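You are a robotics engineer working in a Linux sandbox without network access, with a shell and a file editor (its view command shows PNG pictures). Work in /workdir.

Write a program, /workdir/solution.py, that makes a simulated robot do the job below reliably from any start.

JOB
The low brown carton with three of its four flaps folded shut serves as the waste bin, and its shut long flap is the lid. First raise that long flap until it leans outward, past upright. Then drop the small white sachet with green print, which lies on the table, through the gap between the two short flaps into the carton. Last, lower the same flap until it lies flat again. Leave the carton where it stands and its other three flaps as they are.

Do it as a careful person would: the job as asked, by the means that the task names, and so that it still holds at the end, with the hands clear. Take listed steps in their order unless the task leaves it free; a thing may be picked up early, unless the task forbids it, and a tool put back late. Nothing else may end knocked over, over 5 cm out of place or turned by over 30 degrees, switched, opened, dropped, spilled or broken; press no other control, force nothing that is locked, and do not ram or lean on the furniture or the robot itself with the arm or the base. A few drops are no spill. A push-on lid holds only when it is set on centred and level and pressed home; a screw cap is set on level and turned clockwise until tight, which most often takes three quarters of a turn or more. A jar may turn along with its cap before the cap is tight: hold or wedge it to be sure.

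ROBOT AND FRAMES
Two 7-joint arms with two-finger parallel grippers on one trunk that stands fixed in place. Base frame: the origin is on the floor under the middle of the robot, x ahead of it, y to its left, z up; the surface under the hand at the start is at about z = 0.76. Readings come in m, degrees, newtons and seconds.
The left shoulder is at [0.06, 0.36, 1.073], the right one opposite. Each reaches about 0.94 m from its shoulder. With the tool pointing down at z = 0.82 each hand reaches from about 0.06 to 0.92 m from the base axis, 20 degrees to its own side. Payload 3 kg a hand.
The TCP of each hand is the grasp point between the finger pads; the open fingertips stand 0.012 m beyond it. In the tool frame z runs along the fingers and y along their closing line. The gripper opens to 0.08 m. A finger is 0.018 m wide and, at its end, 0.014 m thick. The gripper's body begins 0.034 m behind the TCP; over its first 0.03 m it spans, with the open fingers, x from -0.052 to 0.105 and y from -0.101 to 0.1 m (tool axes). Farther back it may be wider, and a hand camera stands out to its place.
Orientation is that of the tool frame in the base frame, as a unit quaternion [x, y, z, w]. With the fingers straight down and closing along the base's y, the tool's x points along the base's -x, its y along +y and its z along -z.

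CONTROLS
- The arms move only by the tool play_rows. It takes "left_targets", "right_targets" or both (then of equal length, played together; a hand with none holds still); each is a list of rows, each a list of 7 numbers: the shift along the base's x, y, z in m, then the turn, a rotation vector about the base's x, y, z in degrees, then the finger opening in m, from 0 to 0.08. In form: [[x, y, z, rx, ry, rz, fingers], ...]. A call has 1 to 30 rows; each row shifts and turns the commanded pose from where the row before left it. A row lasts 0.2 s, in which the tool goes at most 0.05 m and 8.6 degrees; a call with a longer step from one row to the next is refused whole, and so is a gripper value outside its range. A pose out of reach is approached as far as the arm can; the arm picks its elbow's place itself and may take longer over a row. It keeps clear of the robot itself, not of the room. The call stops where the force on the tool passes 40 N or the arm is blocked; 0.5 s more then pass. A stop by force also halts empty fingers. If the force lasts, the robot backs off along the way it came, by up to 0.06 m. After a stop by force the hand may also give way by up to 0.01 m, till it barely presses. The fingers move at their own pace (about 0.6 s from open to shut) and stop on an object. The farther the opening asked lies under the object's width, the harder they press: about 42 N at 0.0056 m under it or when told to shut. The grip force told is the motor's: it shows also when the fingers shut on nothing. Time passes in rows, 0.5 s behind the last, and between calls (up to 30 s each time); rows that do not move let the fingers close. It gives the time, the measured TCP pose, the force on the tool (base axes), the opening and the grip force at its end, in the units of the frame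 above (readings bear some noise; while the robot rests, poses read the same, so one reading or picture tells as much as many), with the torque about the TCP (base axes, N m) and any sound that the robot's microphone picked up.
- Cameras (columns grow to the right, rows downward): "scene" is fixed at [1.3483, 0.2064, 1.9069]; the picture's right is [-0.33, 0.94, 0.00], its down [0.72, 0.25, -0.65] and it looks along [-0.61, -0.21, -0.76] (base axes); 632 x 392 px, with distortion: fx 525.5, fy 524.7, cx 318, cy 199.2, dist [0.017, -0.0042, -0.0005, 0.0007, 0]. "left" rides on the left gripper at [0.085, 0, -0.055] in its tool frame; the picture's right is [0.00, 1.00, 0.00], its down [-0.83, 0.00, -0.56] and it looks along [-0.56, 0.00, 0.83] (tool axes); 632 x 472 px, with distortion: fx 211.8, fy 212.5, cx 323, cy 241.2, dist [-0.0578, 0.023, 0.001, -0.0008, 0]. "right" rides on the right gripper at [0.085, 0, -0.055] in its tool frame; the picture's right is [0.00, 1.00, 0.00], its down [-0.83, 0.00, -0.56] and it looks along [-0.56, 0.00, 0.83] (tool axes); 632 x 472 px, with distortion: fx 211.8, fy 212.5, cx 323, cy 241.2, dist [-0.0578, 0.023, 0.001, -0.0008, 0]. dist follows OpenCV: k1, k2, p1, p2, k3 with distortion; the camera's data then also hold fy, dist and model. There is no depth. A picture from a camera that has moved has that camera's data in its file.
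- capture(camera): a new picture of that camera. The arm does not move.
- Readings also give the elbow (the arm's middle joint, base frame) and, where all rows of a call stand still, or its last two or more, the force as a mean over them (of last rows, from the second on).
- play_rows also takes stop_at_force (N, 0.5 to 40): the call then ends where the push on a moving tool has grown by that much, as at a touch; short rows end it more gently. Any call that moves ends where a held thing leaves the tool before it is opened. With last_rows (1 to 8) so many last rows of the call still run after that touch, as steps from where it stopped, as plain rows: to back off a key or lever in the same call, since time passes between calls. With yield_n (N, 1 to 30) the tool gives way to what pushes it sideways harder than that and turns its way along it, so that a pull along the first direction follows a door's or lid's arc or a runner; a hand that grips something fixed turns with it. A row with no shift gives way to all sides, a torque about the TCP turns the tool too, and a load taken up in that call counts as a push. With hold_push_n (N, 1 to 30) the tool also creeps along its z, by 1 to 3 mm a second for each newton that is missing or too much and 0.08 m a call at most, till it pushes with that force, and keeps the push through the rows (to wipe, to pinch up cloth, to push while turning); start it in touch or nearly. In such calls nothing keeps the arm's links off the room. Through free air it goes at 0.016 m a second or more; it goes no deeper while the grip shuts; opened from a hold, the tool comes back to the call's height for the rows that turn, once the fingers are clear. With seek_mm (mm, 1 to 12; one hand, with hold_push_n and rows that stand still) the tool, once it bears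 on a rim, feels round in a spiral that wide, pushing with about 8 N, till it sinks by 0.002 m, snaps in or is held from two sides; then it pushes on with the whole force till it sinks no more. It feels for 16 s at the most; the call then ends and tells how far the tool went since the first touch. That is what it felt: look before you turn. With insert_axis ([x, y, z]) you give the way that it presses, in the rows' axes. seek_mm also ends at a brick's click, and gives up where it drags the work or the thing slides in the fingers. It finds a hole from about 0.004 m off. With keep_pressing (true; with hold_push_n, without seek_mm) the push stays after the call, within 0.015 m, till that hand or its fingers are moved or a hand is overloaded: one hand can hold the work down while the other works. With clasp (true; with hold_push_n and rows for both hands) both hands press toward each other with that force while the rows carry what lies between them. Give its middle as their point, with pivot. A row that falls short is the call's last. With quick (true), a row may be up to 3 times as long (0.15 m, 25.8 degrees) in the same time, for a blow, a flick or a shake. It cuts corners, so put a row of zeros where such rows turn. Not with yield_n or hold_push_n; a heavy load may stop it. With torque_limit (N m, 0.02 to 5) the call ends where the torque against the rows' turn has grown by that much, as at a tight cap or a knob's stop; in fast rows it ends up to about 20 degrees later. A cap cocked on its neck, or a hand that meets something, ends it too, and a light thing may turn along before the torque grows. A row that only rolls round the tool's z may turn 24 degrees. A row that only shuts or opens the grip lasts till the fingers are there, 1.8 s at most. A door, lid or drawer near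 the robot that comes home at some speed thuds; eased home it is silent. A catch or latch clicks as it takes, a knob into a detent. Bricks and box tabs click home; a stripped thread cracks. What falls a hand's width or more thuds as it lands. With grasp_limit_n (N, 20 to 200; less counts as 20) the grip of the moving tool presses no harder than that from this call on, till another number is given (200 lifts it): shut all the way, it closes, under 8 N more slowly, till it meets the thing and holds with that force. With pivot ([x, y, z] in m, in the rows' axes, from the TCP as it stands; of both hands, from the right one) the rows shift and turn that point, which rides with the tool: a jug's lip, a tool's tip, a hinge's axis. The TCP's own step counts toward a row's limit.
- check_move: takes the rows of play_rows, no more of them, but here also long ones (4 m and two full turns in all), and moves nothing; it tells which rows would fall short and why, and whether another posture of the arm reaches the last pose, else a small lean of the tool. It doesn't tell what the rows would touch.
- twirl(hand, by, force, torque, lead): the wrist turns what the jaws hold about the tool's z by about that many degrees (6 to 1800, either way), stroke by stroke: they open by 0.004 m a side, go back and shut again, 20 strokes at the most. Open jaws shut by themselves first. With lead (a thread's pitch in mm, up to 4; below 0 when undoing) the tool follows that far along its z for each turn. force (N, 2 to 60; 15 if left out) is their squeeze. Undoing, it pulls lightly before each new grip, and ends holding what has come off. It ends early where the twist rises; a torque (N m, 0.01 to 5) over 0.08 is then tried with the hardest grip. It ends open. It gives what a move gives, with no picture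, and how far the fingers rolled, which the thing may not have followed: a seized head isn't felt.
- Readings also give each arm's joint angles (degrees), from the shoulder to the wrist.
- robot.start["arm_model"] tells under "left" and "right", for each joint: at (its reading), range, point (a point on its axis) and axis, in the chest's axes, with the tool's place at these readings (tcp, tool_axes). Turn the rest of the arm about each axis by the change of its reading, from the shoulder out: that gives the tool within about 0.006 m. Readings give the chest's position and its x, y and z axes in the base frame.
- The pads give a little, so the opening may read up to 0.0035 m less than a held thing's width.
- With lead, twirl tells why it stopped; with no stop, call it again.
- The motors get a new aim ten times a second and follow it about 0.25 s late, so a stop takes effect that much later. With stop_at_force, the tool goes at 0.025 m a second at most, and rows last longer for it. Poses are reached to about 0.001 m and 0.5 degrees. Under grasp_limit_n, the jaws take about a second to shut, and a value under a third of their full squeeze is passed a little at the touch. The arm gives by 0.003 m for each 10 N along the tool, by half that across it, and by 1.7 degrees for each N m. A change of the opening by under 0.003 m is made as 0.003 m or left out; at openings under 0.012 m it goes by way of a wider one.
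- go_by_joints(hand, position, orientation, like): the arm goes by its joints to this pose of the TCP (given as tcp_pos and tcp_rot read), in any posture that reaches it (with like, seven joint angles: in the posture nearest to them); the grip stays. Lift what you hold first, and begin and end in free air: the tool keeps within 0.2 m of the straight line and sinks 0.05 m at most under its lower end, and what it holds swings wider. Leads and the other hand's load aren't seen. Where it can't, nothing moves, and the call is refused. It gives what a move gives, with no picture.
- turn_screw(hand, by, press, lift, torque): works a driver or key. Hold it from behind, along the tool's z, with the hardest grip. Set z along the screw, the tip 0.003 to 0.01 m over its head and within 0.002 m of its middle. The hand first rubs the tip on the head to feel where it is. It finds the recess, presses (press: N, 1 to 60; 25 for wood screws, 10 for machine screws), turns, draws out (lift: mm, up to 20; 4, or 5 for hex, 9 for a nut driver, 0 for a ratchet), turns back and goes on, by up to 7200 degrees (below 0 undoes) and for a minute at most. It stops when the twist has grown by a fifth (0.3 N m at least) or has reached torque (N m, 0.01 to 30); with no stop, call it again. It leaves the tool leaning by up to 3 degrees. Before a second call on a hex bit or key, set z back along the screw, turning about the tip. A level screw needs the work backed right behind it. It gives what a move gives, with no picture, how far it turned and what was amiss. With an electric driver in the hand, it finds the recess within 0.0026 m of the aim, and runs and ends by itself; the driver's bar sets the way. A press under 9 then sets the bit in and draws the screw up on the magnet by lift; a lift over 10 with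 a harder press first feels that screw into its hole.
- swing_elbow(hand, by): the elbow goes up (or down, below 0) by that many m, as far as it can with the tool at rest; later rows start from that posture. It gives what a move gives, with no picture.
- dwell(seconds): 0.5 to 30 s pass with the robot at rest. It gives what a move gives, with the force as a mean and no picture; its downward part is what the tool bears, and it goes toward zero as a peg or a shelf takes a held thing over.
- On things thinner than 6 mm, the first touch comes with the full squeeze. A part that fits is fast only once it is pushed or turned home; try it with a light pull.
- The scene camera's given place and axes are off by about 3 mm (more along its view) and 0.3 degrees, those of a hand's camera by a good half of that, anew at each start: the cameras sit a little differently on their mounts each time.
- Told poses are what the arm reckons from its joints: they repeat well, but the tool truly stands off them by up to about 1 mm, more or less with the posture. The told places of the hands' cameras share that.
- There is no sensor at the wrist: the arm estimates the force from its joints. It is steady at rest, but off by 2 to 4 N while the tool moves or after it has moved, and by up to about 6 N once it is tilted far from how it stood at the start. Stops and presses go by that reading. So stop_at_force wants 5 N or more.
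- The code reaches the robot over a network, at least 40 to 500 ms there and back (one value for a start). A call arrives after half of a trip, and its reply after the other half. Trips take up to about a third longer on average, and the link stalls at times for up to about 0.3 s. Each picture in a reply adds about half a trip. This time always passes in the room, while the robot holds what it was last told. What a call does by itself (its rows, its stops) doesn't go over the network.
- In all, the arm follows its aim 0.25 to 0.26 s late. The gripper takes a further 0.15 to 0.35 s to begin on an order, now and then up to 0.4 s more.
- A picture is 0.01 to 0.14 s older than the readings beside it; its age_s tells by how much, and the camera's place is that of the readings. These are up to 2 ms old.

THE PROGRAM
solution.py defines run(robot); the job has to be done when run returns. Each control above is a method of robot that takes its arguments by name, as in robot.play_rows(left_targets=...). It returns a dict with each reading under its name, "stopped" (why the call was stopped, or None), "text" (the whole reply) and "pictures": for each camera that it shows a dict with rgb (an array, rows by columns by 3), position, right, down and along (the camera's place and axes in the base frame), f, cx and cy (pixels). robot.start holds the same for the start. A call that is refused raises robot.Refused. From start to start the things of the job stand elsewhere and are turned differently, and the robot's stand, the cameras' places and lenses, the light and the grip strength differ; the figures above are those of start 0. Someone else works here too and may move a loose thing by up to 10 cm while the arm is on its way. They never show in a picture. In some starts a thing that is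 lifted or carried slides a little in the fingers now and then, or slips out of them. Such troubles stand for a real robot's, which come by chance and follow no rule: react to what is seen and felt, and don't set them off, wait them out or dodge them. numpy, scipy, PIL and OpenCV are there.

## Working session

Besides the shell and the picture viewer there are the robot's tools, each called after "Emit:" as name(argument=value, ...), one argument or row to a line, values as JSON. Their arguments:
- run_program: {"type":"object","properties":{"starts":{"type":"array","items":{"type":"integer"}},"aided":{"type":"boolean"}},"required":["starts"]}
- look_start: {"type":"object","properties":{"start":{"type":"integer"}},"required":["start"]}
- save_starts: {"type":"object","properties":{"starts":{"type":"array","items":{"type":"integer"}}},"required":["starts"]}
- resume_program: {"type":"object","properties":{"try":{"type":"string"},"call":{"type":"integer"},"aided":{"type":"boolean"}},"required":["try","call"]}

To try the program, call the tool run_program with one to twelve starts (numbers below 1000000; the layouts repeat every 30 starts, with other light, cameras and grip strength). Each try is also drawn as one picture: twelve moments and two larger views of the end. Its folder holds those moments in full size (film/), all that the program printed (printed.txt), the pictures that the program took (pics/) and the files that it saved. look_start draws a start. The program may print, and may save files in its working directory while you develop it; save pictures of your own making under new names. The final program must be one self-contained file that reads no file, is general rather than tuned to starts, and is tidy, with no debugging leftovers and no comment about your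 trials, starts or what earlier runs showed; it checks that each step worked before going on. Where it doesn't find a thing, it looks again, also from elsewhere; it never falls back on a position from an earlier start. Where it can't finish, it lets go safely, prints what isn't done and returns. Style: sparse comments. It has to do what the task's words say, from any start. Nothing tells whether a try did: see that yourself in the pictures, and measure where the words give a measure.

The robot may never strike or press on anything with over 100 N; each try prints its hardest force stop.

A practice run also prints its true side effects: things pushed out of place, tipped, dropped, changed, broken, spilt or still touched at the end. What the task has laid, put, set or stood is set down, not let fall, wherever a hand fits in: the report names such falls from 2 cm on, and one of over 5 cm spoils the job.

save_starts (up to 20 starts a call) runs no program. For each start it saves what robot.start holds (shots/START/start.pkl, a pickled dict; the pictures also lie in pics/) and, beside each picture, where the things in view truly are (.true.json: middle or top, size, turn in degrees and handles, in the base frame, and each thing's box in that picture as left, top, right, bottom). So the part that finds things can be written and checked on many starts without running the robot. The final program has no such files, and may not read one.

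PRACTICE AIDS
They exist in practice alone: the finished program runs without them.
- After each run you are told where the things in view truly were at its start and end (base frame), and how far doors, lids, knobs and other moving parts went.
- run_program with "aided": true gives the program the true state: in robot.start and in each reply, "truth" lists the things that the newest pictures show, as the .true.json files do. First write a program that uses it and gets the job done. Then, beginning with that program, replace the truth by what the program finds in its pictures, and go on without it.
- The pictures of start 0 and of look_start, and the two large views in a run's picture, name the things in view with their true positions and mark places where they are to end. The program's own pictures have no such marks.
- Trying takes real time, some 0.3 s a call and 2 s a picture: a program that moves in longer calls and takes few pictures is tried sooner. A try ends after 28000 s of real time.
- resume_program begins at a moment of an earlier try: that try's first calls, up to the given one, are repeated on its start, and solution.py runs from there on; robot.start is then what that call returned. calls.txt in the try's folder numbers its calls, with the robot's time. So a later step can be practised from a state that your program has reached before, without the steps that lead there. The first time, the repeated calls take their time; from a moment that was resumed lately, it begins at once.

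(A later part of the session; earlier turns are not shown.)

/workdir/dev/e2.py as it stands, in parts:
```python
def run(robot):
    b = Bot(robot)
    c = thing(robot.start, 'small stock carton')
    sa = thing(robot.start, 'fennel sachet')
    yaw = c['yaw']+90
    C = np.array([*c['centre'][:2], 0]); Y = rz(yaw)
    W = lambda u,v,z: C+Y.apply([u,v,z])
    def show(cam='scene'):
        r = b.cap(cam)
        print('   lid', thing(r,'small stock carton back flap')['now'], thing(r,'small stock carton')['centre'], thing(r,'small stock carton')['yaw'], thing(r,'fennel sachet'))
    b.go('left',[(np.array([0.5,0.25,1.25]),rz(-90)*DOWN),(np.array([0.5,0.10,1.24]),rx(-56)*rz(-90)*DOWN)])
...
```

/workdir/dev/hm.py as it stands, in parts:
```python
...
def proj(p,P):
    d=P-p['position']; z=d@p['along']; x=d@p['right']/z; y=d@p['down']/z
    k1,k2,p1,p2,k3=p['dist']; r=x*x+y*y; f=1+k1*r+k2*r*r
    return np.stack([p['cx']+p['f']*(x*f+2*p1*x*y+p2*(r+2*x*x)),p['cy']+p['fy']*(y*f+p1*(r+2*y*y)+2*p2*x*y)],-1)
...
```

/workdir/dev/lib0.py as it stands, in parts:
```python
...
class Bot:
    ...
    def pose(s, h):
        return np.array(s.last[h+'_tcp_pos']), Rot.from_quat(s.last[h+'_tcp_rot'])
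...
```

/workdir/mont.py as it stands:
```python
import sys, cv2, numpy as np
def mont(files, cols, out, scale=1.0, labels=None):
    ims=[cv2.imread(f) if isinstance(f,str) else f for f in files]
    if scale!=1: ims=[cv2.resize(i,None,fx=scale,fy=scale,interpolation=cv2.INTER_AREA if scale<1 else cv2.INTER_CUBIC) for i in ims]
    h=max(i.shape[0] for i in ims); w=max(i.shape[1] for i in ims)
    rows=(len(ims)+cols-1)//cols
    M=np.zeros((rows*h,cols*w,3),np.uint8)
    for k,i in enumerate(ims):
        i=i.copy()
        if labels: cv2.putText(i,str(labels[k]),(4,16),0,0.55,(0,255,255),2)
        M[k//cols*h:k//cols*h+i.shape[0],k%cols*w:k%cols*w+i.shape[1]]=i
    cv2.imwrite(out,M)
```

View /workdir/v/hand.png

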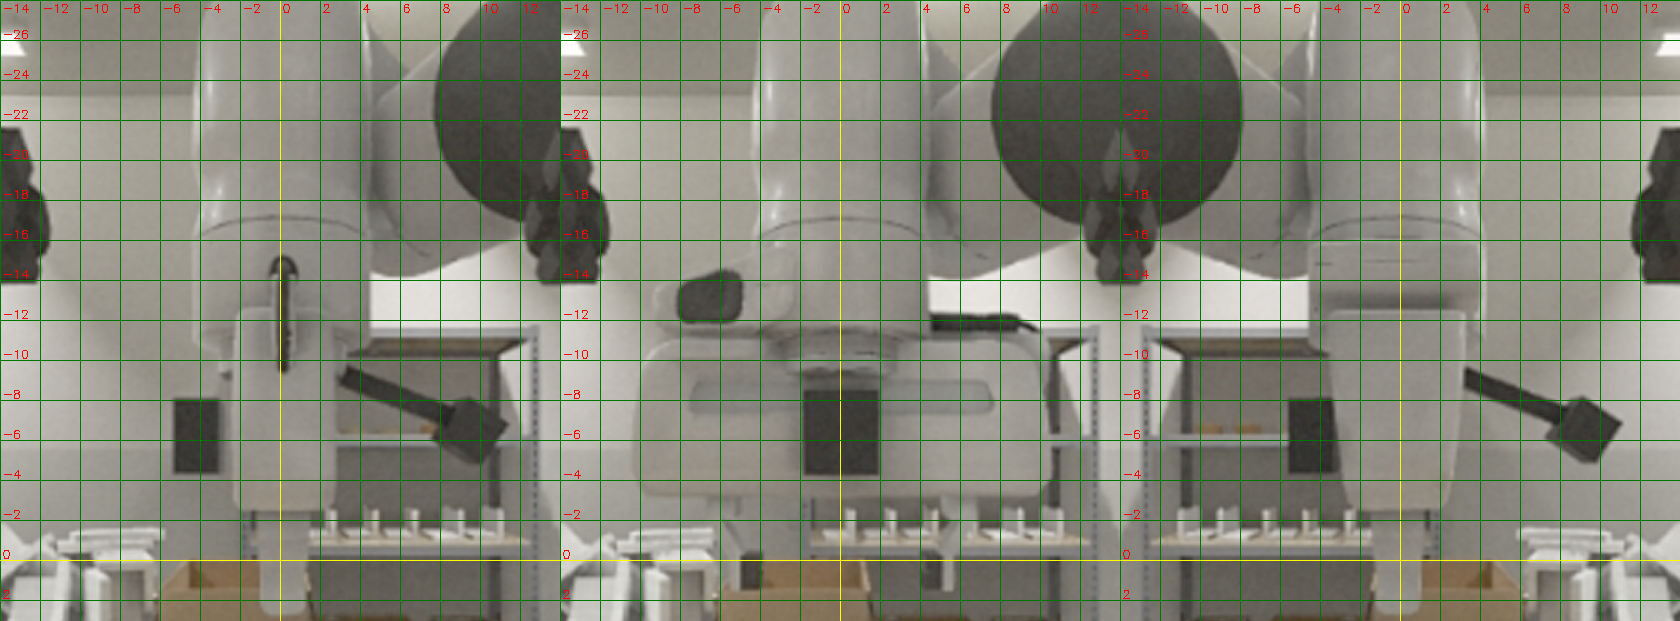

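```bash
cd /workdir/dev && cat > p0_head.py <<'E'
"""Raise the carton's lid flap, drop the sachet through the gap, lower the flap again."""
from dataclasses import dataclass, replace

import cv2
import numpy as np
from scipy.optimize import minimize
from scipy.spatial.transform import Rotation

TABLE = 0.76

# Carton frame: u runs toward the lid's hinge, v along it, z is the height above the floor.
HALF_U, HALF_V, HALF_GAP = 0.139, 0.189, 0.05
HINGE_U, HINGE_Z, FLAP, CARD = 0.137, 0.912, 0.137, 0.004
SHORT_TOP, LID_TOP = 0.909, 0.914
SHUT, RAISED, LOOSE_FLAP = -90.0, 30.0, 60.0  # degrees outward from upright

SACHET = np.array([0.059, 0.045])
SACHET_THICK = 0.005


def about_z(degrees):
    c, s = np.cos(np.radians(degrees)), np.sin(np.radians(degrees))
    return np.array([[c, -s, 0], [s, c, 0], [0, 0, 1]])


def unit(v):
    return v / np.maximum(np.linalg.norm(v, axis=-1, keepdims=True), 1e-9)


def wrap(degrees, middle=0.0):
    return (degrees - middle + 180) % 360 - 180 + middle


def lattice(*axes):
    return np.stack(np.meshgrid(*axes, indexing="ij"), -1).reshape(-1, len(axes))


def on_flap(angle, r, v=0.0, out=0.0, side=1):
    """Point of a long flap, r from its hinge and `out` off its middle plane to the outside."""
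    c, s = np.cos(np.radians(angle)), np.sin(np.radians(angle))
    parts = side * (HINGE_U + r * s + out * c), v, HINGE_Z + r * c - out * s
    return np.stack(np.broadcast_arrays(*parts), -1)


@dataclass(frozen=True)
class Carton:
    x: float
    y: float
    yaw: float
    lid: float = SHUT

    def world(self, points):
        return np.asarray(points, float) @ about_z(self.yaw).T + [self.x, self.y, 0]

    def local(self, points):
        return (np.asarray(points, float) - [self.x, self.y, 0]) @ about_z(self.yaw)

    def boxes(self):
        """Body and long flaps as (middle, axes, half sizes) in the carton's frame."""
        found = [(np.array([0, 0, (TABLE + SHORT_TOP) / 2]), np.eye(3),
                  np.array([HALF_U, HALF_V, (SHORT_TOP - TABLE) / 2]))]
        for angle, side in ((self.lid, 1), (LOOSE_FLAP, -1)):
            along = on_flap(angle, 1.0, side=side) - on_flap(angle, 0.0, side=side)
            axes = np.array([along, [0, 1, 0], np.cross(along, [0, 1, 0])])
            found.append((on_flap(angle, FLAP / 2, side=side), axes,
                          np.array([FLAP / 2, HALF_V, CARD / 2])))
        return found

    def distance(self, points):
        p, nearest = self.local(points), np.inf
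        for middle, axes, half in self.boxes():
            d = np.abs((p - middle) @ axes.T) - half
            d = np.linalg.norm(np.maximum(d, 0), axis=-1) + np.minimum(d.max(-1), 0)
            nearest = np.minimum(nearest, d)
        return nearest

    def hides(self, points, eye):
        p, eye = self.local(points), self.local(eye)
        start = p + 0.008 * unit(eye - p)
        hidden = np.zeros(len(p), bool)
        for middle, axes, half in self.boxes():
            a, ray = (start - middle) @ axes.T, (eye - start) @ axes.T + 1e-12
            t0, t1 = (-half + 0.001 - a) / ray, (half - 0.001 - a) / ray
            near, far = np.minimum(t0, t1).max(-1), np.maximum(t0, t1).min(-1)
            hidden |= (near < far) & (far > 0) & (near < 1)
        return hidden


E
cat > p1_vision.py <<'E'
class View:
    """A picture with its camera; `blind` lists point sets whose outlines hide the room."""

    def __init__(self, picture, blind=(), weight=1.0):
        self.picture, self.weight = picture, weight
        self.eye = np.asarray(picture["position"], float)
        self.axes = np.array([picture[k] for k in ("right", "down", "along")], float)
        rgb = np.asarray(picture["rgb"], np.float32)
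        self.log = np.log(cv2.GaussianBlur(rgb, (0, 0), 0.7) + 10)
        self.free = np.zeros(rgb.shape[:2], np.float32)
        self.free[2:-2, 2:-2] = 1
        for points in blind:
            pixels, ahead = self.project(points, limit=12)
            if ahead.sum() > 2:
                cv2.fillConvexPoly(self.free, cv2.convexHull(pixels[ahead].astype(np.int32)), 0)
        warmth = cv2.GaussianBlur(self.log[..., 0] - self.log[..., 2], (0, 0), 1.0)
        neutral = np.percentile(warmth[self.free > 0], 12)
        self.brown = np.clip((warmth - neutral - 0.2) / 0.15, 0, 1).astype(np.float32)
        self.slopes = {}

    def project(self, points, limit=4):
        p = self.picture
        x, y, z = np.moveaxis((np.asarray(points) - self.eye) @ self.axes.T, -1, 0)
        x, y = x / np.maximum(z, 1e-4), y / np.maximum(z, 1e-4)
        ahead = (z > 0.005) & (x * x + y * y < limit)
        x, y = np.where(ahead, x, 0), np.where(ahead, y, 0)
        k1, k2, p1, p2, k3 = p.get("dist", np.zeros(5))
        r = np.minimum(x * x + y * y, 4)
        radial = 1 + r * (k1 + r * (k2 + r * k3))
        col = p["cx"] + p["f"] * (x * radial + 2 * p1 * x * y + p2 * (r + 2 * x * x))
        row = p["cy"] + p.get("fy", p["f"]) * (y * radial + p1 * (r + 2 * y * y) + 2 * p2 * x * y)
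        return np.where(ahead[..., None], np.stack([col, row], -1), -9).astype(np.float32), ahead

    def read(self, image, pixels):
        grid = pixels if pixels.ndim == 3 else pixels[None]
        values = cv2.remap(image, grid, None, cv2.INTER_LINEAR)
        return values if pixels.ndim == 3 else values[0]

    def sees(self, points):
        return self.read(self.free, self.project(points)[0]) > 0.99

    def edge_strength(self, points, tangents, blur):
        """Colour contrast, 0 to 1, across short pieces of line."""
        if blur not in self.slopes:
            soft = cv2.GaussianBlur(self.log, (0, 0), blur)
            gain = np.hypot(blur, 1.0) * 2.5 / 8
            self.slopes[blur] = [cv2.Sobel(soft, -1, *d, scale=gain) for d in ((1, 0), (0, 1))]
        pixels = self.project(points)[0]
        way = unit(self.project(points + 0.001 * tangents)[0] - pixels)
        gx, gy = (self.read(g, pixels) for g in self.slopes[blur])
        across = np.linalg.norm(gx * way[:, 1:] - gy * way[:, :1], axis=1)
        along = np.linalg.norm(gx * way[:, :1] + gy * way[:, 1:], axis=1)
        step = np.maximum(across - 1.5 * along, 0)
        return step / (step + 0.3)


def plane_grid(middle, half, cell, z):
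    """Level square of points; rows follow y and columns x."""
    ticks = np.arange(-round(half / cell), round(half / cell) + 1) * cell
    x, y = np.meshgrid(middle[0] + ticks, middle[1] + ticks)
    return np.stack([x, y, np.full_like(x, z)], -1)


def box_mean(image, cell, yaw, u0, u1, v0, v1):
    """For each cell, the image's mean over a rectangle given relative to it and turned by yaw."""
    half = np.hypot(max(abs(u0), abs(u1)), max(abs(v0), abs(v1))) + cell
    u, v, _ = np.moveaxis(plane_grid((0, 0), half, cell, 0) @ about_z(yaw), -1, 0)
    inside = np.minimum(np.minimum(u - u0, u1 - u), np.minimum(v - v0, v1 - v))
    kernel = np.clip(inside / cell + 0.5, 0, 1).astype(np.float32)
    return cv2.filter2D(image.astype(np.float32), -1, kernel / kernel.sum(), borderType=cv2.BORDER_REPLICATE)


def peaks(score, apart, count):
    score, found = score.copy(), []
    for _ in range(count):
        row, col = np.unravel_index(np.argmax(score), score.shape)
        found.append((row, col))
        score[max(row - apart, 0):row + apart + 1, max(col - apart, 0):col + apart + 1] = -np.inf
    return found


def sample_lines(lines, spacing=0.008):
    points, tangents = [], []
    for a, b in np.asarray(lines, float):
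        count = max(int(np.linalg.norm(b - a) / spacing), 4)
        points.append(np.linspace(a, b, count + 2)[1:-1])
        tangents.append(np.tile(unit(b - a), (count, 1)))
    return np.concatenate(points), np.concatenate(tangents)


def flap_lines(angle, side):
    corners = on_flap(angle, np.array([0, FLAP, FLAP, 0]), np.array([-1, -1, 1, 1]) * HALF_V, side=side)
    return list(zip(corners[:-1], corners[1:]))


def carton_lines(lid):
    gap_end = HINGE_U - FLAP if lid < -45 else HINGE_U
    lines = flap_lines(LOOSE_FLAP, -1) + flap_lines(lid, 1)
    for s in (-1, 1):
        lines += [((-HINGE_U, s * HALF_GAP, SHORT_TOP), (gap_end, s * HALF_GAP, SHORT_TOP))] * 3
        lines.append(((-HALF_U, s * HALF_V, SHORT_TOP), (gap_end, s * HALF_V, SHORT_TOP)))
        lines.append(((-HALF_U, s * HALF_V, TABLE), (HALF_U, s * HALF_V, TABLE)))
        lines.append(((s * HALF_U, -HALF_V, TABLE), (s * HALF_U, HALF_V, TABLE)))
        lines.append(((s * HINGE_U, -HALF_V, HINGE_Z), (s * HINGE_U, HALF_V, HINGE_Z)))
        lines += [((s * HALF_U, v, TABLE), (s * HALF_U, v, SHORT_TOP)) for v in (-HALF_V, HALF_V)]
    if lid < -80:
        lines += [(on_flap(lid, FLAP, -HALF_GAP), on_flap(lid, FLAP, HALF_GAP))] * 5
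    return lines


def edge_fit(views, carton, lines):
    """Function that tells how well the lines visible at `carton` match edges at a nearby pose."""
    points, tangents = sample_lines(lines)
    world = carton.world(points)
    shown = [(view, view.sees(world) & ~carton.hides(world, view.eye)) for view in views]
    shown = [(view, seen) for view, seen in shown if seen.any()]
    total = sum(view.weight * seen.sum() for view, seen in shown) + 10

    def score(pose, blur):
        p, t = pose.world(points), tangents @ about_z(pose.yaw).T
        return sum(view.weight * view.edge_strength(p[seen], t[seen], blur).sum() for view, seen in shown) / total
    return score


def refine_carton(views, carton, blurs=(4.0, 2.0, 0.7)):
    for blur in blurs:
        score = edge_fit(views, carton, carton_lines(carton.lid))

        def shifted(d, base=carton):
            return replace(base, x=base.x + d[0], y=base.y + d[1], yaw=base.yaw + 300 * d[2])
        simplex = np.vstack([np.zeros(3), np.eye(3)]) * 0.0025 * blur
        best = minimize(lambda d: -score(shifted(d), blur), np.zeros(3), method="Nelder-Mead",
                        options={"initial_simplex": simplex, "xatol": 2e-4, "fatol": 1e-3})
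        carton = shifted(best.x)
    return carton, -best.fun


def carton_guesses(views, lid, count=6):
    """Places where a brown top with a darker gap and a brown open flap beside it would fit."""
    cell = 0.01

    def layer(z):
        grid = plane_grid((0.55, 0.0), 0.9, cell, z)
        brown = light = seen = 0
        for view in views:
            pixels = view.project(grid)[0]
            free = view.read(view.free, pixels)
            seen = seen + free
            brown = brown + free * view.read(view.brown, pixels)
            light = light + free * (view.read(view.log[..., 0], pixels) - np.median(view.log[..., 0]))
        return grid, (brown + 0.05) / (seen + 0.1), light / (seen + 0.1)

    grid, brown, light = layer(HINGE_Z)
    flap_u, _, flap_z = on_flap(LOOSE_FLAP, 0.7 * FLAP, side=-1)
    flap = layer(flap_z)[1]
    end = HALF_U if lid < -45 else 0.04
    yaws, scores = np.arange(-180, 180, 6), []
    for yaw in yaws:
        def mean(image, *box):
            return box_mean(image, cell, yaw, *box)
        top = mean(brown, -HALF_U, HALF_U, -HALF_V, HALF_V)
        wing = mean(flap, flap_u - 0.03, flap_u + 0.03, -HALF_V, HALF_V)
        around = (mean(brown, -HALF_U, HALF_U, HALF_V, HALF_V + 0.04)
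                  + mean(brown, -HALF_U, HALF_U, -HALF_V - 0.04, -HALF_V)
                  + mean(brown, HALF_U, HALF_U + 0.04, -HALF_V, HALF_V)
                  + mean(flap, flap_u - 0.09, flap_u - 0.05, -HALF_V, HALF_V)) / 4
        beside = np.minimum(mean(light, -HINGE_U, end, HALF_GAP, 0.12), mean(light, -HINGE_U, end, -0.12, -HALF_GAP))
        dark = beside - mean(light, -HINGE_U, 0, -HALF_GAP, HALF_GAP)
        scores.append(2 * top + wing - around + top * np.clip(dark, -0.3, 1.0))
    scores = np.array(scores)
    return [Carton(*grid[r, c, :2], yaws[scores[:, r, c].argmax()], lid) for r, c in peaks(scores.max(0), 2, count)]


def find_carton(views, lid=SHUT):
    return max((refine_carton(views, guess) for guess in carton_guesses(views, lid)), key=lambda fit: fit[1])


E
cat > ev.py <<'E'
import pickle, json, sys, time, numpy as np, cv2
sys.path.insert(0,'/workdir')
from mont import mont
np.set_printoptions(precision=4, suppress=True, linewidth=200)
def load(*parts):
    import types
    m=types.ModuleType('sol'); sys.modules['sol']=m
    exec(''.join(open('/workdir/dev/'+p).read() for p in parts), m.__dict__); return m
def truth(i):
    th={}
    for c in ['scene','left','right']:
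        for t in json.load(open(f'/workdir/shots/{i}/pics/000_{c}.true.json'))['things']: th.setdefault(t['name'],t)
    return th
def true_carton(th):
    c=th['small stock carton']; yaw=c['yaw']+90
    try:
        a=np.subtract(th['small stock carton left flap']['pivot'],th['small stock carton right flap']['pivot']); yaw=np.degrees(np.arctan2(-a[0],a[1]))
    except KeyError: pass
    return c['centre'][0],c['centre'][1],yaw
def start(i): return pickle.load(open(f'/workdir/shots/{i}/start.pkl','rb'))
def draw(S,view,c,lines=None,scale=1):
    im=np.ascontiguousarray(view.picture['rgb'][...,::-1]).copy()
    im[view.free==0]//=2
    im=cv2.resize(im,None,fx=scale,fy=scale,interpolation=cv2.INTER_CUBIC)
    p,t=S.sample_lines(lines or S.carton_lines(c.lid)); w=c.world(p); ok=view.sees(w)&~c.hides(w,view.eye)
    for x,y in view.project(w[ok])[0]: cv2.circle(im,(int((x+.5)*scale),int((y+.5)*scale)),1,(0,255,0),-1)
    return im
E
cat > t1.py <<'E'
from ev import *
S=load('p0_head.py','p1_vision.py')
from scipy.spatial.transform import Rotation as Rot
def views(s):
    out=[S.View(s['pictures']['scene'],weight=0.4)]
    for h in ('left','right'):
        T=np.array(s[h+'_tcp_pos']); R=Rot.from_quat(s[h+'_tcp_rot']).as_matrix()
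        bl=[S.lattice([-0.03,0.024],np.linspace(-.105,.105,15),[-0.033,-0.06])]
        for k in (-1,1): bl.append(np.vstack([S.lattice([-.011,.011],[k*.038,k*.056],[0.014]),S.lattice([-.013,.013],[k*.045,k*.069],[-0.034])]))
        out.append(S.View(s['pictures'][h],[T+b@R.T for b in bl]))
    return out
if __name__=='__main__':
  for i in range(40):
    s=start(i); t=time.time(); vs=views(s); tc=true_carton(truth(i))
    g=S.carton_guesses(vs,S.SHUT); fits=[S.refine_carton(vs,x) for x in g]
    c,q=max(fits,key=lambda f:f[1])
    wrong=[f[1] for f in fits if np.hypot(f[0].x-tc[0],f[0].y-tc[1])>0.01]
    print(i,'g0',np.round([1000*(g[0].x-tc[0]),1000*(g[0].y-tc[1]),g[0].yaw-tc[2]]),'err',np.round([1000*(c.x-tc[0]),1000*(c.y-tc[1]),c.yaw-tc[2]],1),'q %.2f'%q,'wrong %.2f'%max(wrong+[0]),len(wrong),'%.1fs'%(time.time()-t), s['pictures']['left']['f'],s['pictures']['left']['dist'][:2])
E
python3 t1.py
```

```text
0 g0 [0. 2. 0.] err [-0.3 -0.2 -0.1] q 0.54 wrong 0.44 2 2.8s 211.8 [-0.0578  0.023 ]
1 g0 [-5. -2.  2.] err [ 0.1 -3.9 -0.8] q 0.55 wrong 0.46 1 2.8s 211.8 [-0.0578  0.023 ]
2 g0 [ 2.  1. -0.] err [ 1.4 -1.6 -0.2] q 0.61 wrong 0.50 2 2.6s 211.8 [-0.0578  0.023 ]
3 g0 [2. 1. 0.] err [2.5 1.  0.3] q 0.55 wrong 0.49 2 2.7s 211.8 [-0.0578  0.023 ]
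4 g0 [-6.  0. -3.] err [-0.4  0.2 -0.2] q 0.60 wrong 0.50 1 2.6s 211.8 [-0.0578  0.023 ]
5 g0 [-2. -1.  0.] err [1.2 0.8 0.4] q 0.51 wrong 0.38 2 2.5s 211.8 [-0.0578  0.023 ]
6 g0 [ 2. -1. -2.] err [ 0.3 -2.1  0.1] q 0.56 wrong 0.43 1 2.7s 211.8 [-0.0578  0.023 ]
7 g0 [ 2. -4. -1.] err [ 0.  -1.6  0.2] q 0.57 wrong 0.47 3 2.7s 211.8 [-0.0578  0.023 ]
8 g0 [-2.  2.  1.] err [ 0.9 -2.1 -0.3] q 0.58 wrong 0.47 2 2.6s 211.8 [-0.0578  0.023 ]
9 g0 [ 3. -3. -4.] err [ 1.7 -1.4 -0.1] q 0.60 wrong 0.48 2 2.6s 211.8 [-0.0578  0.023 ]
10 g0 [ 2. -1.  2.] err [-0.1  0.7  0.2] q 0.61 wrong 0.50 3 2.5s 211.8 [-0.0578  0.023 ]
11 g0 [-5. -1. -3.] err [-0.5 -0.8  0.1] q 0.62 wrong 0.49 2 2.6s 211.8 [-0.0578  0.023 ]
12 g0 [12. -5. -3.] err [ 1.4 -0.7  0.2] q 0.58 wrong 0.39 4 2.6s 211.8 [-0.0578  0.023 ]
13 g0 [-7.  2.  0.] err [-1.6  0.9  0.1] q 0.52 wrong 0.40 2 2.4s 211.8 [-0.0578  0.023 ]
14 g0 [-6. -5. -1.] err [0.7 0.4 0.3] q 0.54 wrong 0.45 3 2.8s 211.8 [-0.0578  0.023 ]
15 g0 [-5.  2.  0.] err [ 0.7 -1.3  0.1] q 0.58 wrong 0.50 2 2.6s 211.8 [-0.0578  0.023 ]
16 g0 [-2.  4.  2.] err [ 1.8 -1.3 -0.8] q 0.49 wrong 0.37 3 2.7s 211.8 [-0.0578  0.023 ]
17 g0 [0. 1. 0.] err [ 2.3 -2.4 -0.4] q 0.58 wrong 0.41 2 2.8s 211.8 [-0.0578  0.023 ]
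18 g0 [ 0. -1. -3.] err [1.8 1.  0. ] q 0.58 wrong 0.43 1 2.7s 211.8 [-0.0578  0.023 ]
19 g0 [ 1.  1. -2.] err [-0.2  0.9 -0.1] q 0.59 wrong 0.48 1 2.8s 211.8 [-0.0578  0.023 ]
20 g0 [0. 6. 1.] err [-0.6  0.3  0. ] q 0.54 wrong 0.50 3 3.0s 211.8 [-0.0578  0.023 ]
21 g0 [-6. -5. -4.] err [1.1 1.1 0.1] q 0.57 wrong 0.48 2 2.8s 211.8 [-0.0578  0.023 ]
22 g0 [-3.  5. -1.] err [ 1.4 -0.8 -0.4] q 0.54 wrong 0.46 2 2.9s 211.8 [-0.0578  0.023 ]
23 g0 [-4. -1. -0.] err [ 3.1 -0.3  0. ] q 0.59 wrong 0.48 3 2.9s 211.8 [-0.0578  0.023 ]
24 g0 [0. 5. 4.] err [ 1.1 -0.6 -0. ] q 0.62 wrong 0.47 2 2.8s 211.8 [-0.0578  0.023 ]
25 g0 [ 2.  6. -3.] err [2.6 3.9 0. ] q 0.59 wrong 0.48 2 2.9s 211.8 [-0.0578  0.023 ]
26 g0 [ 0. -4. -4.] err [-0.9  0.1 -0. ] q 0.53 wrong 0.43 2 2.8s 211.8 [-0.0578  0.023 ]
27 g0 [ 0. -1. -3.] err [-0.  -0.4 -0. ] q 0.55 wrong 0.43 2 3.0s 211.8 [-0.0578  0.023 ]
28 g0 [-7.  5.  0.] err [-0.1 -2.5 -0.3] q 0.59 wrong 0.49 3 2.9s 211.8 [-0.0578  0.023 ]
29 g0 [-11.   6.  -2.] err [1.  3.2 0.1] q 0.58 wrong 0.45 1 2.9s 211.8 [-0.0578  0.023 ]
30 g0 [0. 2. 0.] err [ 2.5  0.2 -0. ] q 0.58 wrong 0.50 2 3.0s 211.8 [-0.0578  0.023 ]
31 g0 [-5. -2.  2.] err [ 1.2 -2.1  0.2] q 0.62 wrong 0.52 2 2.7s 211.8 [-0.0578  0.023 ]
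32 g0 [-8.  1. -0.] err [-0.4 -2.4 -0. ] q 0.59 wrong 0.47 2 2.8s 211.8 [-0.0578  0.023 ]
33 g0 [2. 1. 0.] err [0.6 2.2 0.1] q 0.56 wrong 0.53 3 2.7s 211.8 [-0.0578  0.023 ]
34 g0 [ 4.  0. -3.] err [1.7 0.7 0.2] q 0.59 wrong 0.46 2 2.8s 211.8 [-0.0578  0.023 ]
35 g0 [-2. -1.  0.] err [-138.4  -13.7 -179.9] q 0.47 wrong 0.47 2 2.8s 211.8 [-0.0578  0.023 ]
36 g0 [ 2. -1. -2.] err [0.6 0.8 0.2] q 0.61 wrong 0.45 1 2.8s 211.8 [-0.0578  0.023 ]
37 g0 [ 2.  6. -1.] err [-0.8  0.3 -0.2] q 0.56 wrong 0.45 5 3.0s 211.8 [-0.0578  0.023 ]
38 g0 [-2.  2.  1.] err [0.6 1.2 0.5] q 0.56 wrong 0.46 2 2.8s 211.8 [-0.0578  0.023 ]
39 g0 [3. 7. 2.] err [ 3.5 -0.7  0.2] q 0.64 wrong 0.53 2 3.1s 211.8 [-0.0578  0.023 ]
```

```bash
cd /workdir/dev && cat >> ev.py <<'E'
def pic(path):
    p=json.load(open(path[:-4]+'.json')); p['rgb']=cv2.imread(path)[...,::-1]; return p
E
cat > t2.py <<'E'
from t1 import *
import glob
ims=[]
c=S.Carton(*true_carton(truth(0))); print(c)
f=sorted(glob.glob('../runs/005_start0/pics/*right.png')); print([x[-13:-10] for x in f])
for p,lid in [(f[1],-90),(f[4],31.2),(f[-1],-90),('../runs/005_start0/pics/052_left.png',31.2)]:
    v=S.View(pic(p)); c0=S.replace(c,lid=lid); c1,q=S.refine_carton([v],c0,(2,0.7)); print(np.round([1000*(c1.x-c.x),1000*(c1.y-c.y),c1.yaw-c.yaw,q],2))
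    ims.append(draw(S,v,c0,scale=1.5))
mont(ims,2,'../v/a.png')
E
python3 t2.py
```

```text
Carton(x=0.6, y=-0.072, yaw=np.float64(5.832563745191341), lid=-90.0)
['000', '032', '034', '037', '039', '057', '059', '062', '064', '066']
[-0.95 -3.35 -0.13  0.63]
[-2.95 -3.61 -0.21  0.59]
[-1.3  -0.67  0.22  0.53]
[-0.27  0.88 -0.01  0.64]
```

View /workdir/v/a.png

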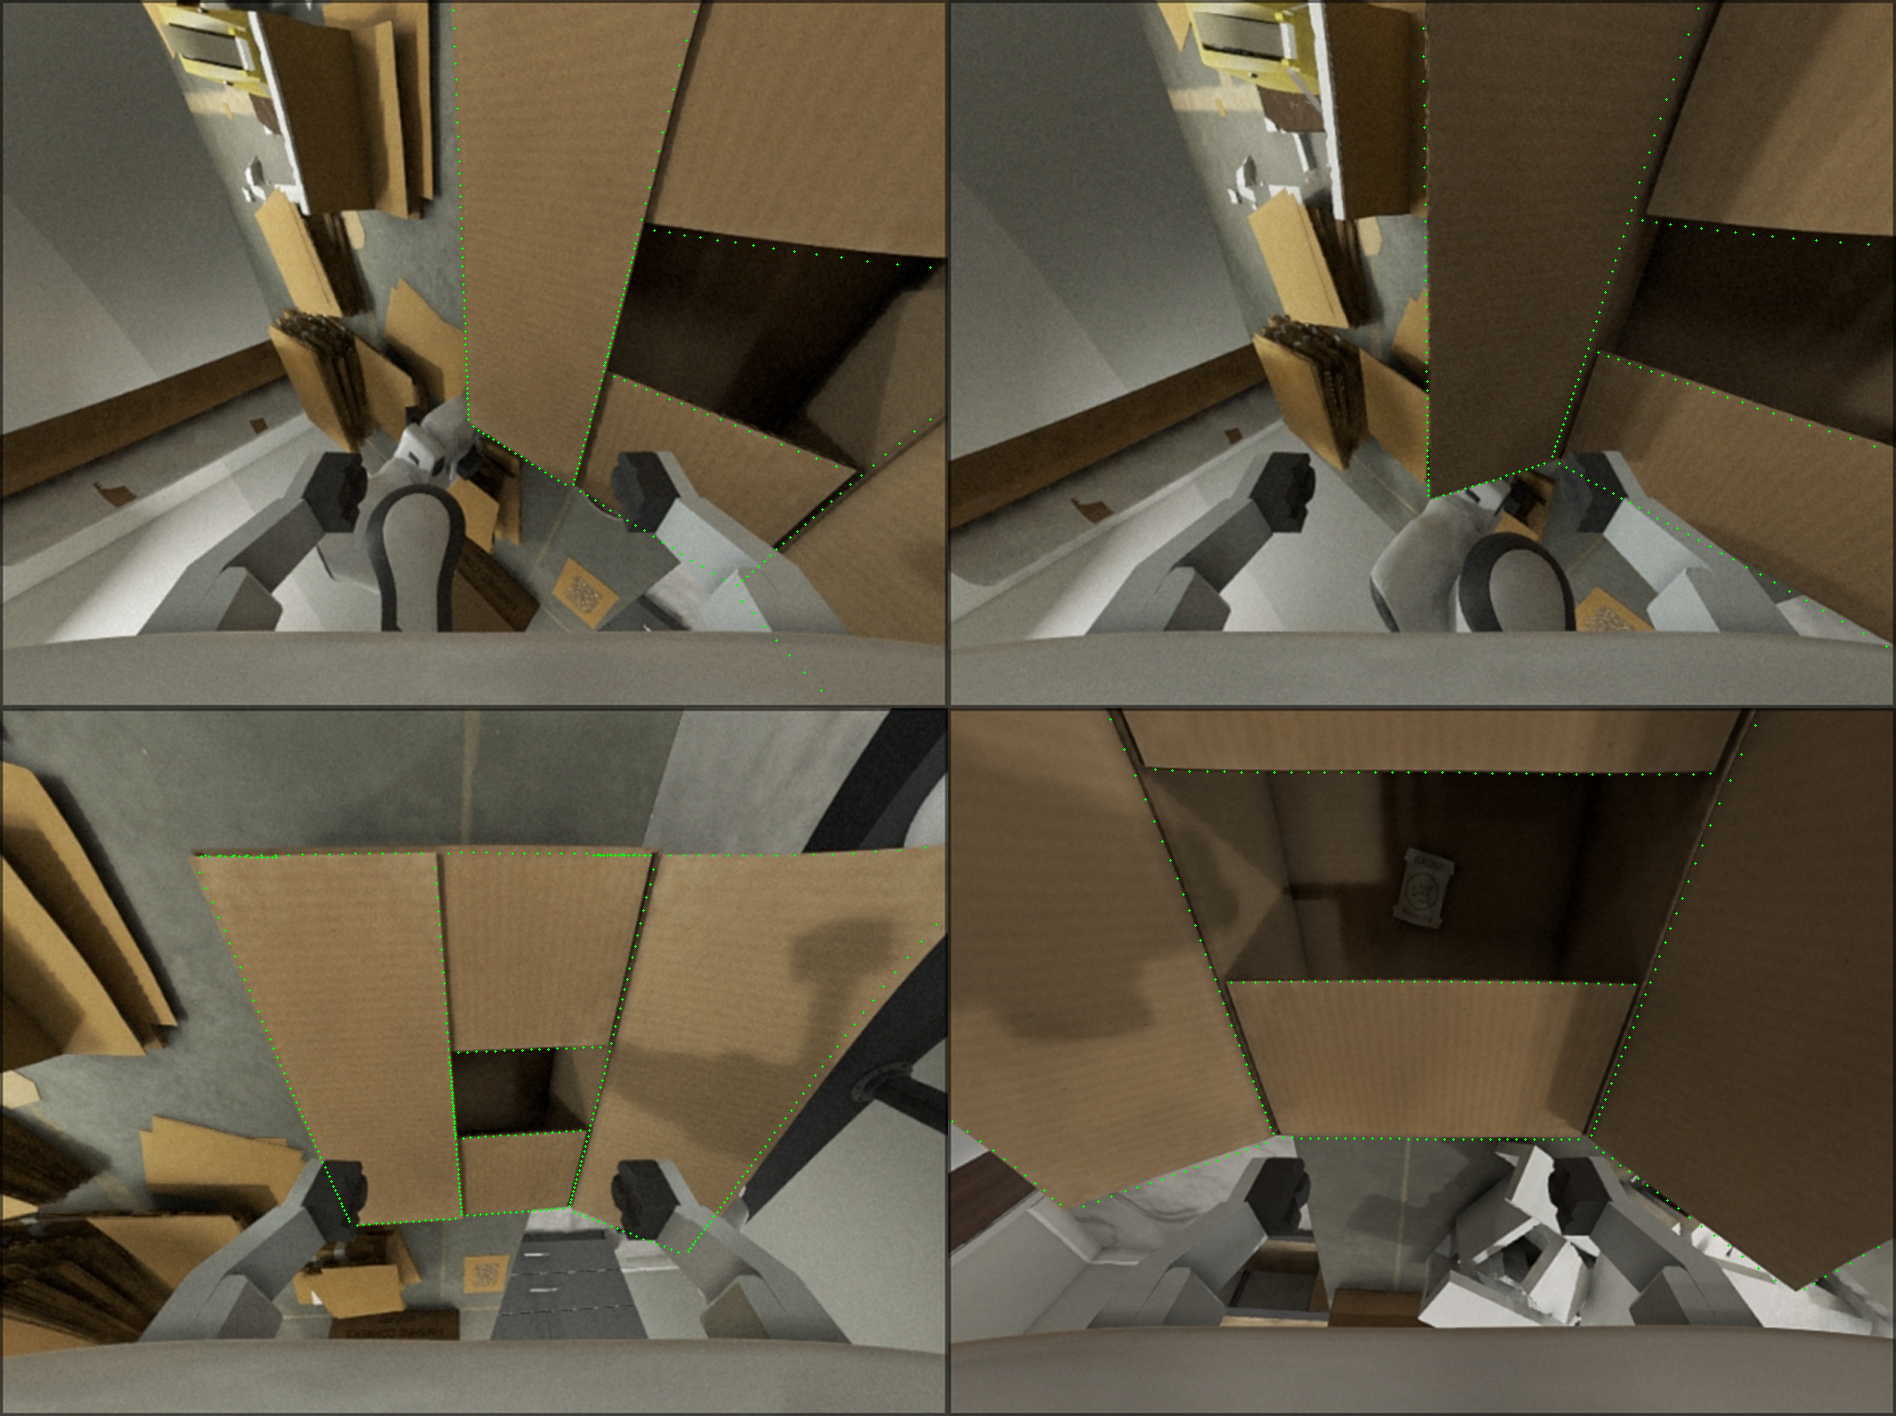

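```bash
cd /workdir/dev && cat > t3.py <<'E'
from t1 import *
ims=[];lab=[]
def crop(v,c,z=0.765):
    g=S.plane_grid(c,0.05,0.0007,z); return v.read(np.ascontiguousarray(v.picture['rgb'][...,::-1]),v.project(g)[0])
for i in list(range(0,24)):
    s=start(i); c=truth(i)['fennel sachet']['centre']
    ims.append(crop(S.View(s['pictures']['scene']),c)); lab.append(i)
for i in [0,2,7,8,11,17,24,28]:
    s=start(i); c=truth(i)['fennel sachet']['centre']
    ims.append(crop(S.View(s['pictures']['left']),c)); lab.append('L%d'%i)
for n in ['016','019']:
    ims.append(crop(S.View(pic(f'../runs/005_start0/pics/{n}_left.png')),[0.801,0.142])); lab.append(n)
ims.append(crop(S.View(pic(f'../runs/005_start0/pics/052_left.png')),[0.592,-0.083],0.772)); lab.append('in')
mont(ims,9,'../v/a.png',1,lab)
E
python3 t3.py
```

```text
(no output)
```

View /workdir/v/a.png

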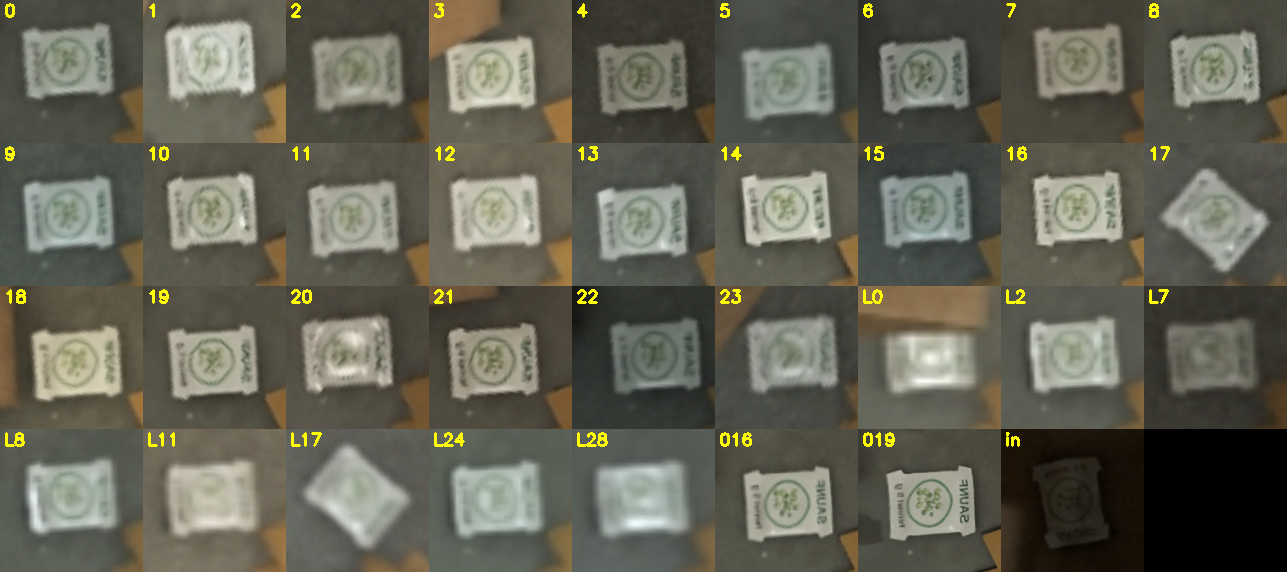

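```bash
cd /workdir/dev && cat > p2_sachet.py <<'E'
@dataclass(frozen=True)
class Sachet:
    at: np.ndarray  # middle of its top
    yaw: float  # of its long side
    score: float


def sachet_candidates(view, middle, half, floor, cell=0.003, count=5):
    """Pale rectangles of the sachet's size, darker all round and green inside, lying at height `floor`."""
    grid = plane_grid(middle, half, cell, floor + SACHET_THICK)
    pixels = view.project(grid)[0]
    free, (red, green, blue) = view.read(view.free, pixels), np.moveaxis(view.read(view.log, pixels), -1, 0)
    pale, tint = np.where(free > 0.99, blue, np.median(blue[free > 0.99]) if free.max() > 0.99 else 0), green - (red + blue) / 2
    a, b = SACHET / 2
    yaws, scores = np.arange(0, 180, 10), []
    for yaw in yaws:
        def mean(image, *box):
            return box_mean(image, cell, yaw, *box)
        rim = [(a - 0.012, a - 0.002, -b + 0.004, b - 0.004), (-a + 0.002, -a + 0.012, -b + 0.004, b - 0.004),
               (-a + 0.004, a - 0.004, b - 0.01, b - 0.003), (-a + 0.004, a - 0.004, -b + 0.003, -b + 0.01)]
        outside = [(a + 0.002, a + 0.01, -b, b), (-a - 0.01, -a - 0.002, -b, b),
                   (-a, a, b + 0.001, b + 0.009), (-a, a, -b - 0.009, -b - 0.001)]
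        steps = np.array([mean(pale, *i) - mean(pale, *o) for i, o in zip(rim, outside)])
        scores.append(np.where(mean(free, -a, a, -b, b) > 0.9, (steps.min(0) + steps.mean(0)) / 2, -1))
    scores, found = np.array(scores), []
    for row, col in peaks(scores.max(0), round(0.03 / cell), count):
        yaw = yaws[scores[:, row, col].argmax()]
        u, v, _ = np.abs(np.moveaxis((grid - grid[row, col]) @ about_z(yaw), -1, 0))
        inside, core = (u < a - 0.004) & (v < b - 0.005), np.hypot(u, v) < 0.011
        ring = (u < a + 0.01) & (v < b + 0.01) & ((u > a + 0.002) | (v > b + 0.002))
        found.append((grid[row, col], yaw, scores[:, row, col].max(), tint[core].mean() - np.percentile(tint[inside], 20),
            np.percentile(pale[inside],10)-np.percentile(pale[ring],80), pale[inside].std(), (red-blue)[inside].mean()-view.neutral,steps.min(0)[row,col]))
    return found


E
sed -i 's/        neutral = np.percentile(warmth/        self.neutral = neutral = np.percentile(warmth/' p1_vision.py
cat > t4.py <<'E'
import t1
from t1 import *
S=t1.S=load('p0_head.py','p1_vision.py','p2_sachet.py')
T=[];F=[]
for i in range(40):
    s=start(i); c=np.array(truth(i)['fennel sachet']['centre']); t=time.time()
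    for k,v in enumerate(views(s)):
        for f in S.sachet_candidates(v,(0.55,0.1),0.75,S.TABLE,cell=0.004):
            d=np.linalg.norm(f[0][:2]-c[:2])
            (T if d<0.02 else F).append([i,k,*f[0][:2],d,*f[1:7]])
print(time.time()-t)
T=np.array(T);F=np.array(F); np.set_printoptions(precision=3)
pickle.dump((T,F),open('tf.pkl','wb'))
for k in range(3):
    t=T[T[:,1]==k]; print(k,len(t)); 
    if len(t): print(np.percentile(t[:,4:],[0,10,50,100],axis=0))
print(len(F)); f=F[(F[:,6]>0.15)]; print(len(f)); print(f[np.argsort(-np.minimum(f[:,7]*10,f[:,8]+0.2))][:25])
E
python3 t4.py
```

```text
4.664503574371338
0 40
[[  0.001   0.      0.529   0.034   0.403   0.064   0.005]
 [  0.002   0.      0.567   0.043   0.415   0.079   0.022]
 [  0.006   0.      0.605   0.051   0.46    0.096   0.041]
 [  0.013 170.      0.669   0.066   0.556   0.144   0.073]]
1 37
[[  0.001   0.      0.448   0.007   0.343   0.05   -0.056]
 [  0.001   0.      0.485   0.009   0.383   0.06   -0.036]
 [  0.004 170.      0.53    0.02    0.461   0.082  -0.013]
 [  0.007 170.      0.589   0.043   0.504   0.137   0.035]]
2 9
[[  0.002   0.      0.391   0.008   0.334   0.06   -0.023]
 [  0.002   0.      0.433   0.008   0.381   0.065  -0.005]
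 [  0.004  40.      0.496   0.023   0.423   0.09    0.005]
 [  0.009 170.      0.559   0.055   0.484   0.133   0.035]]
514
514
[[ 29.      2.      0.902   0.524   0.347 170.      0.596   0.044   0.158   0.327   0.399]
 [ 32.      2.      0.854   0.424   0.348 160.      0.624   0.08    0.148   0.33    0.396]
 [ 27.      2.      0.906   0.528   0.352 170.      0.544   0.037   0.133   0.327   0.37 ]
 [ 21.      2.      0.694   0.476   0.347 160.      0.615   0.064   0.111   0.354   0.436]
 [  7.      2.      0.798   0.468   0.34  160.      0.522   0.065   0.109   0.327   0.44 ]
 [ 36.      2.      0.91    0.476   0.351 160.      0.659   0.053   0.109   0.321   0.36 ]
 [  5.      2.      0.918   0.484   0.361 160.      0.551   0.056   0.103   0.338   0.362]
 [ 23.      2.      0.922   0.524   0.353 160.      0.561   0.04    0.101   0.31    0.363]
 [ 11.      2.      0.922   0.476   0.355 160.      0.669   0.056   0.09    0.338   0.42 ]
 [  8.      0.      0.814   0.444   0.309 170.      0.531   0.079   0.086   0.377   0.499]
 [ 14.      2.      0.914   0.476   0.353 160.      0.538   0.057   0.085   0.332   0.421]
 [  0.      2.      0.918   0.48    0.358 160.      0.571   0.039   0.08    0.326   0.364]
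 [ 30.      2.      0.918   0.468   0.346 160.      0.589   0.047   0.077   0.324   0.35 ]
 [  1.      2.      0.906   0.428   0.352 160.      0.534   0.054   0.077   0.306   0.4  ]
 [  2.      2.      0.87    0.416   0.345 170.      0.54    0.044   0.075   0.307   0.374]
 [ 25.      2.      0.918   0.436   0.363 160.      0.547   0.049   0.074   0.332   0.381]
 [ 16.      2.      0.87    0.476   0.355 160.      0.7     0.075   0.073   0.317   0.406]
 [ 19.      2.      0.918   0.44    0.367 160.      0.495   0.053   0.071   0.331   0.415]
 [  8.      2.      0.862   0.464   0.341 160.      0.562   0.048   0.068   0.331   0.385]
 [ 10.      2.      0.918   0.48    0.358 160.      0.539   0.054   0.065   0.327   0.398]
 [ 12.      2.      0.814   0.476   0.353 160.      0.621   0.074   0.06    0.318   0.416]
 [ 21.      1.      0.694   0.42    0.293  10.      0.522   0.035   0.05    0.34    0.324]
 [ 37.      0.      0.762   0.448   0.312   0.      0.547   0.089   0.035   0.359   0.422]
 [  6.      2.      0.918   0.448   0.328  30.      0.462   0.036   0.025   0.293   0.35 ]
 [ 35.      1.      1.006  -0.056   0.285  80.      0.322   0.036   0.024   0.143   0.576]]
```

```bash
cd /workdir/dev && python3 -c "
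import pickle,numpy as np
np.set_printoptions(precision=3,suppress=True,linewidth=200)
T,F=pickle.load(open('tf.pkl','rb'))
print(F[np.argsort(-F[:,8])][:10])
sc=lambda A:A[:,8]-np.maximum(A[:,9]-0.1,0)-np.maximum(abs(A[:,10])-0.08,0)+2*np.clip(A[:,7],-0.05,0.04)
print(np.sort(sc(T))[:10],np.sort(sc(F))[::-1][:10])
"
```

```text
[[ 13.      0.      0.646  -0.6     0.744  30.      0.422   0.003   0.827   0.247  -0.021]
 [ 23.      0.      0.702  -0.352   0.553  40.      0.458   0.004   0.782   0.067   0.008]
 [ 35.      0.      0.698  -0.436   0.587  60.      0.444   0.003   0.736   0.136  -0.017]
 [ 11.      0.      0.726  -0.428   0.575  70.      0.422   0.003   0.668   0.081  -0.032]
 [ 30.      0.      0.598  -0.648   0.816  70.      0.31    0.002   0.615   0.15   -0.003]
 [  4.      1.      0.402  -0.032   0.418 100.      0.354   0.002   0.517   0.033  -0.009]
 [ 17.      1.      1.138   0.72    0.637 130.      0.778   0.002   0.486   0.211   0.003]
 [ 22.      2.      1.302  -0.036   0.517  90.      0.344  -0.      0.484   0.233   0.021]
 [ 30.      2.      1.186  -0.512   0.759  90.      0.411   0.001   0.373   0.136  -0.006]
 [  5.      0.      0.918  -0.556   0.708  40.      0.58    0.002   0.327   0.054   0.01 ]]
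[0.344 0.344 0.345 0.352 0.4   0.42  0.42  0.421 0.426 0.429] [0.791 0.706 0.686 0.674 0.569 0.521 0.379 0.351 0.338 0.33 ]
```

```bash
cd /workdir/dev && python3 -c "
import pickle,numpy as np
np.set_printoptions(precision=3,suppress=True,linewidth=200)
T,F=pickle.load(open('tf.pkl','rb'))
g=lambda A:(A[:,7]>0.012)&(abs(A[:,10])<0.22)&(A[:,6]>0.22)
f=F[g(F)]; print(len(f), g(T).sum(), len(T)); print(f[np.argsort(-f[:,6]-f[:,8])][:14])
"
```

```text
28 72 86
[[ 13.      2.      1.238  -0.196   0.635 100.      0.416   0.016  -0.051   0.328   0.195]
 [ 37.      2.      1.23   -0.176   0.617 110.      0.358   0.025  -0.015   0.251   0.172]
 [ 28.      0.      1.278  -0.524   0.819  80.      0.478   0.012  -0.151   0.405   0.03 ]
 [ 21.      2.      1.022  -0.172   0.525 120.      0.506   0.013  -0.186   0.47    0.132]
 [  7.      2.      1.194  -0.524   0.829 100.      0.475   0.018  -0.237   0.331   0.004]
 [ 19.      2.      1.266  -0.34    0.635 170.      0.328   0.013  -0.095   0.27    0.052]
 [ 36.      1.      0.526   0.24    0.292  90.      0.306   0.028  -0.093   0.247   0.063]
 [  2.      2.      1.246  -0.576   0.831  90.      0.432   0.014  -0.256   0.286  -0.009]
 [ 12.      2.      1.206  -0.524   0.836  90.      0.405   0.017  -0.289   0.275  -0.03 ]
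 [ 26.      2.      1.274  -0.184   0.659  90.      0.367   0.056  -0.272   0.329   0.2  ]
 [  8.      2.      1.242  -0.52    0.824  90.      0.464   0.024  -0.392   0.351  -0.002]
 [ 16.      2.      1.238  -0.52    0.822  80.      0.4     0.022  -0.346   0.31   -0.037]
 [  0.      0.      0.974  -0.54    0.704  30.      0.377   0.012  -0.324   0.257   0.035]
 [ 38.      2.      1.254  -0.516   0.828 100.      0.413   0.021  -0.381   0.343   0.009]]
```

```bash
cd /workdir/dev && cat > t5.py <<'E'
from t1 import *
ims=[]
for p in ['../runs/004_start0/pics/005_left.png','../runs/005_start0/pics/016_left.png','../shots/8/pics/000_scene.png']:
    v=S.View(pic(p)); c=np.array([0.801,0.142]) if 'shots' not in p else np.array([0.751,0.142])
    g=S.plane_grid(c,0.4,0.0014,0.762); im=v.read(np.ascontiguousarray(v.picture['rgb'][...,::-1]),v.project(g)[0])
    n=im.shape[0]//2
    for k in (1,2,3): cv2.circle(im,(n,n),int(0.1*k/0.0014),(0,255,0),1)
    e=(v.eye[:2]-c)/0.0014+n; cv2.circle(im,(int(e[0]),int(e[1])),4,(0,0,255),-1)
    ims.append(im[::-1])
mont(ims,3,'../v/a.png')
E
python3 t5.py
```

```text
(no output)
```

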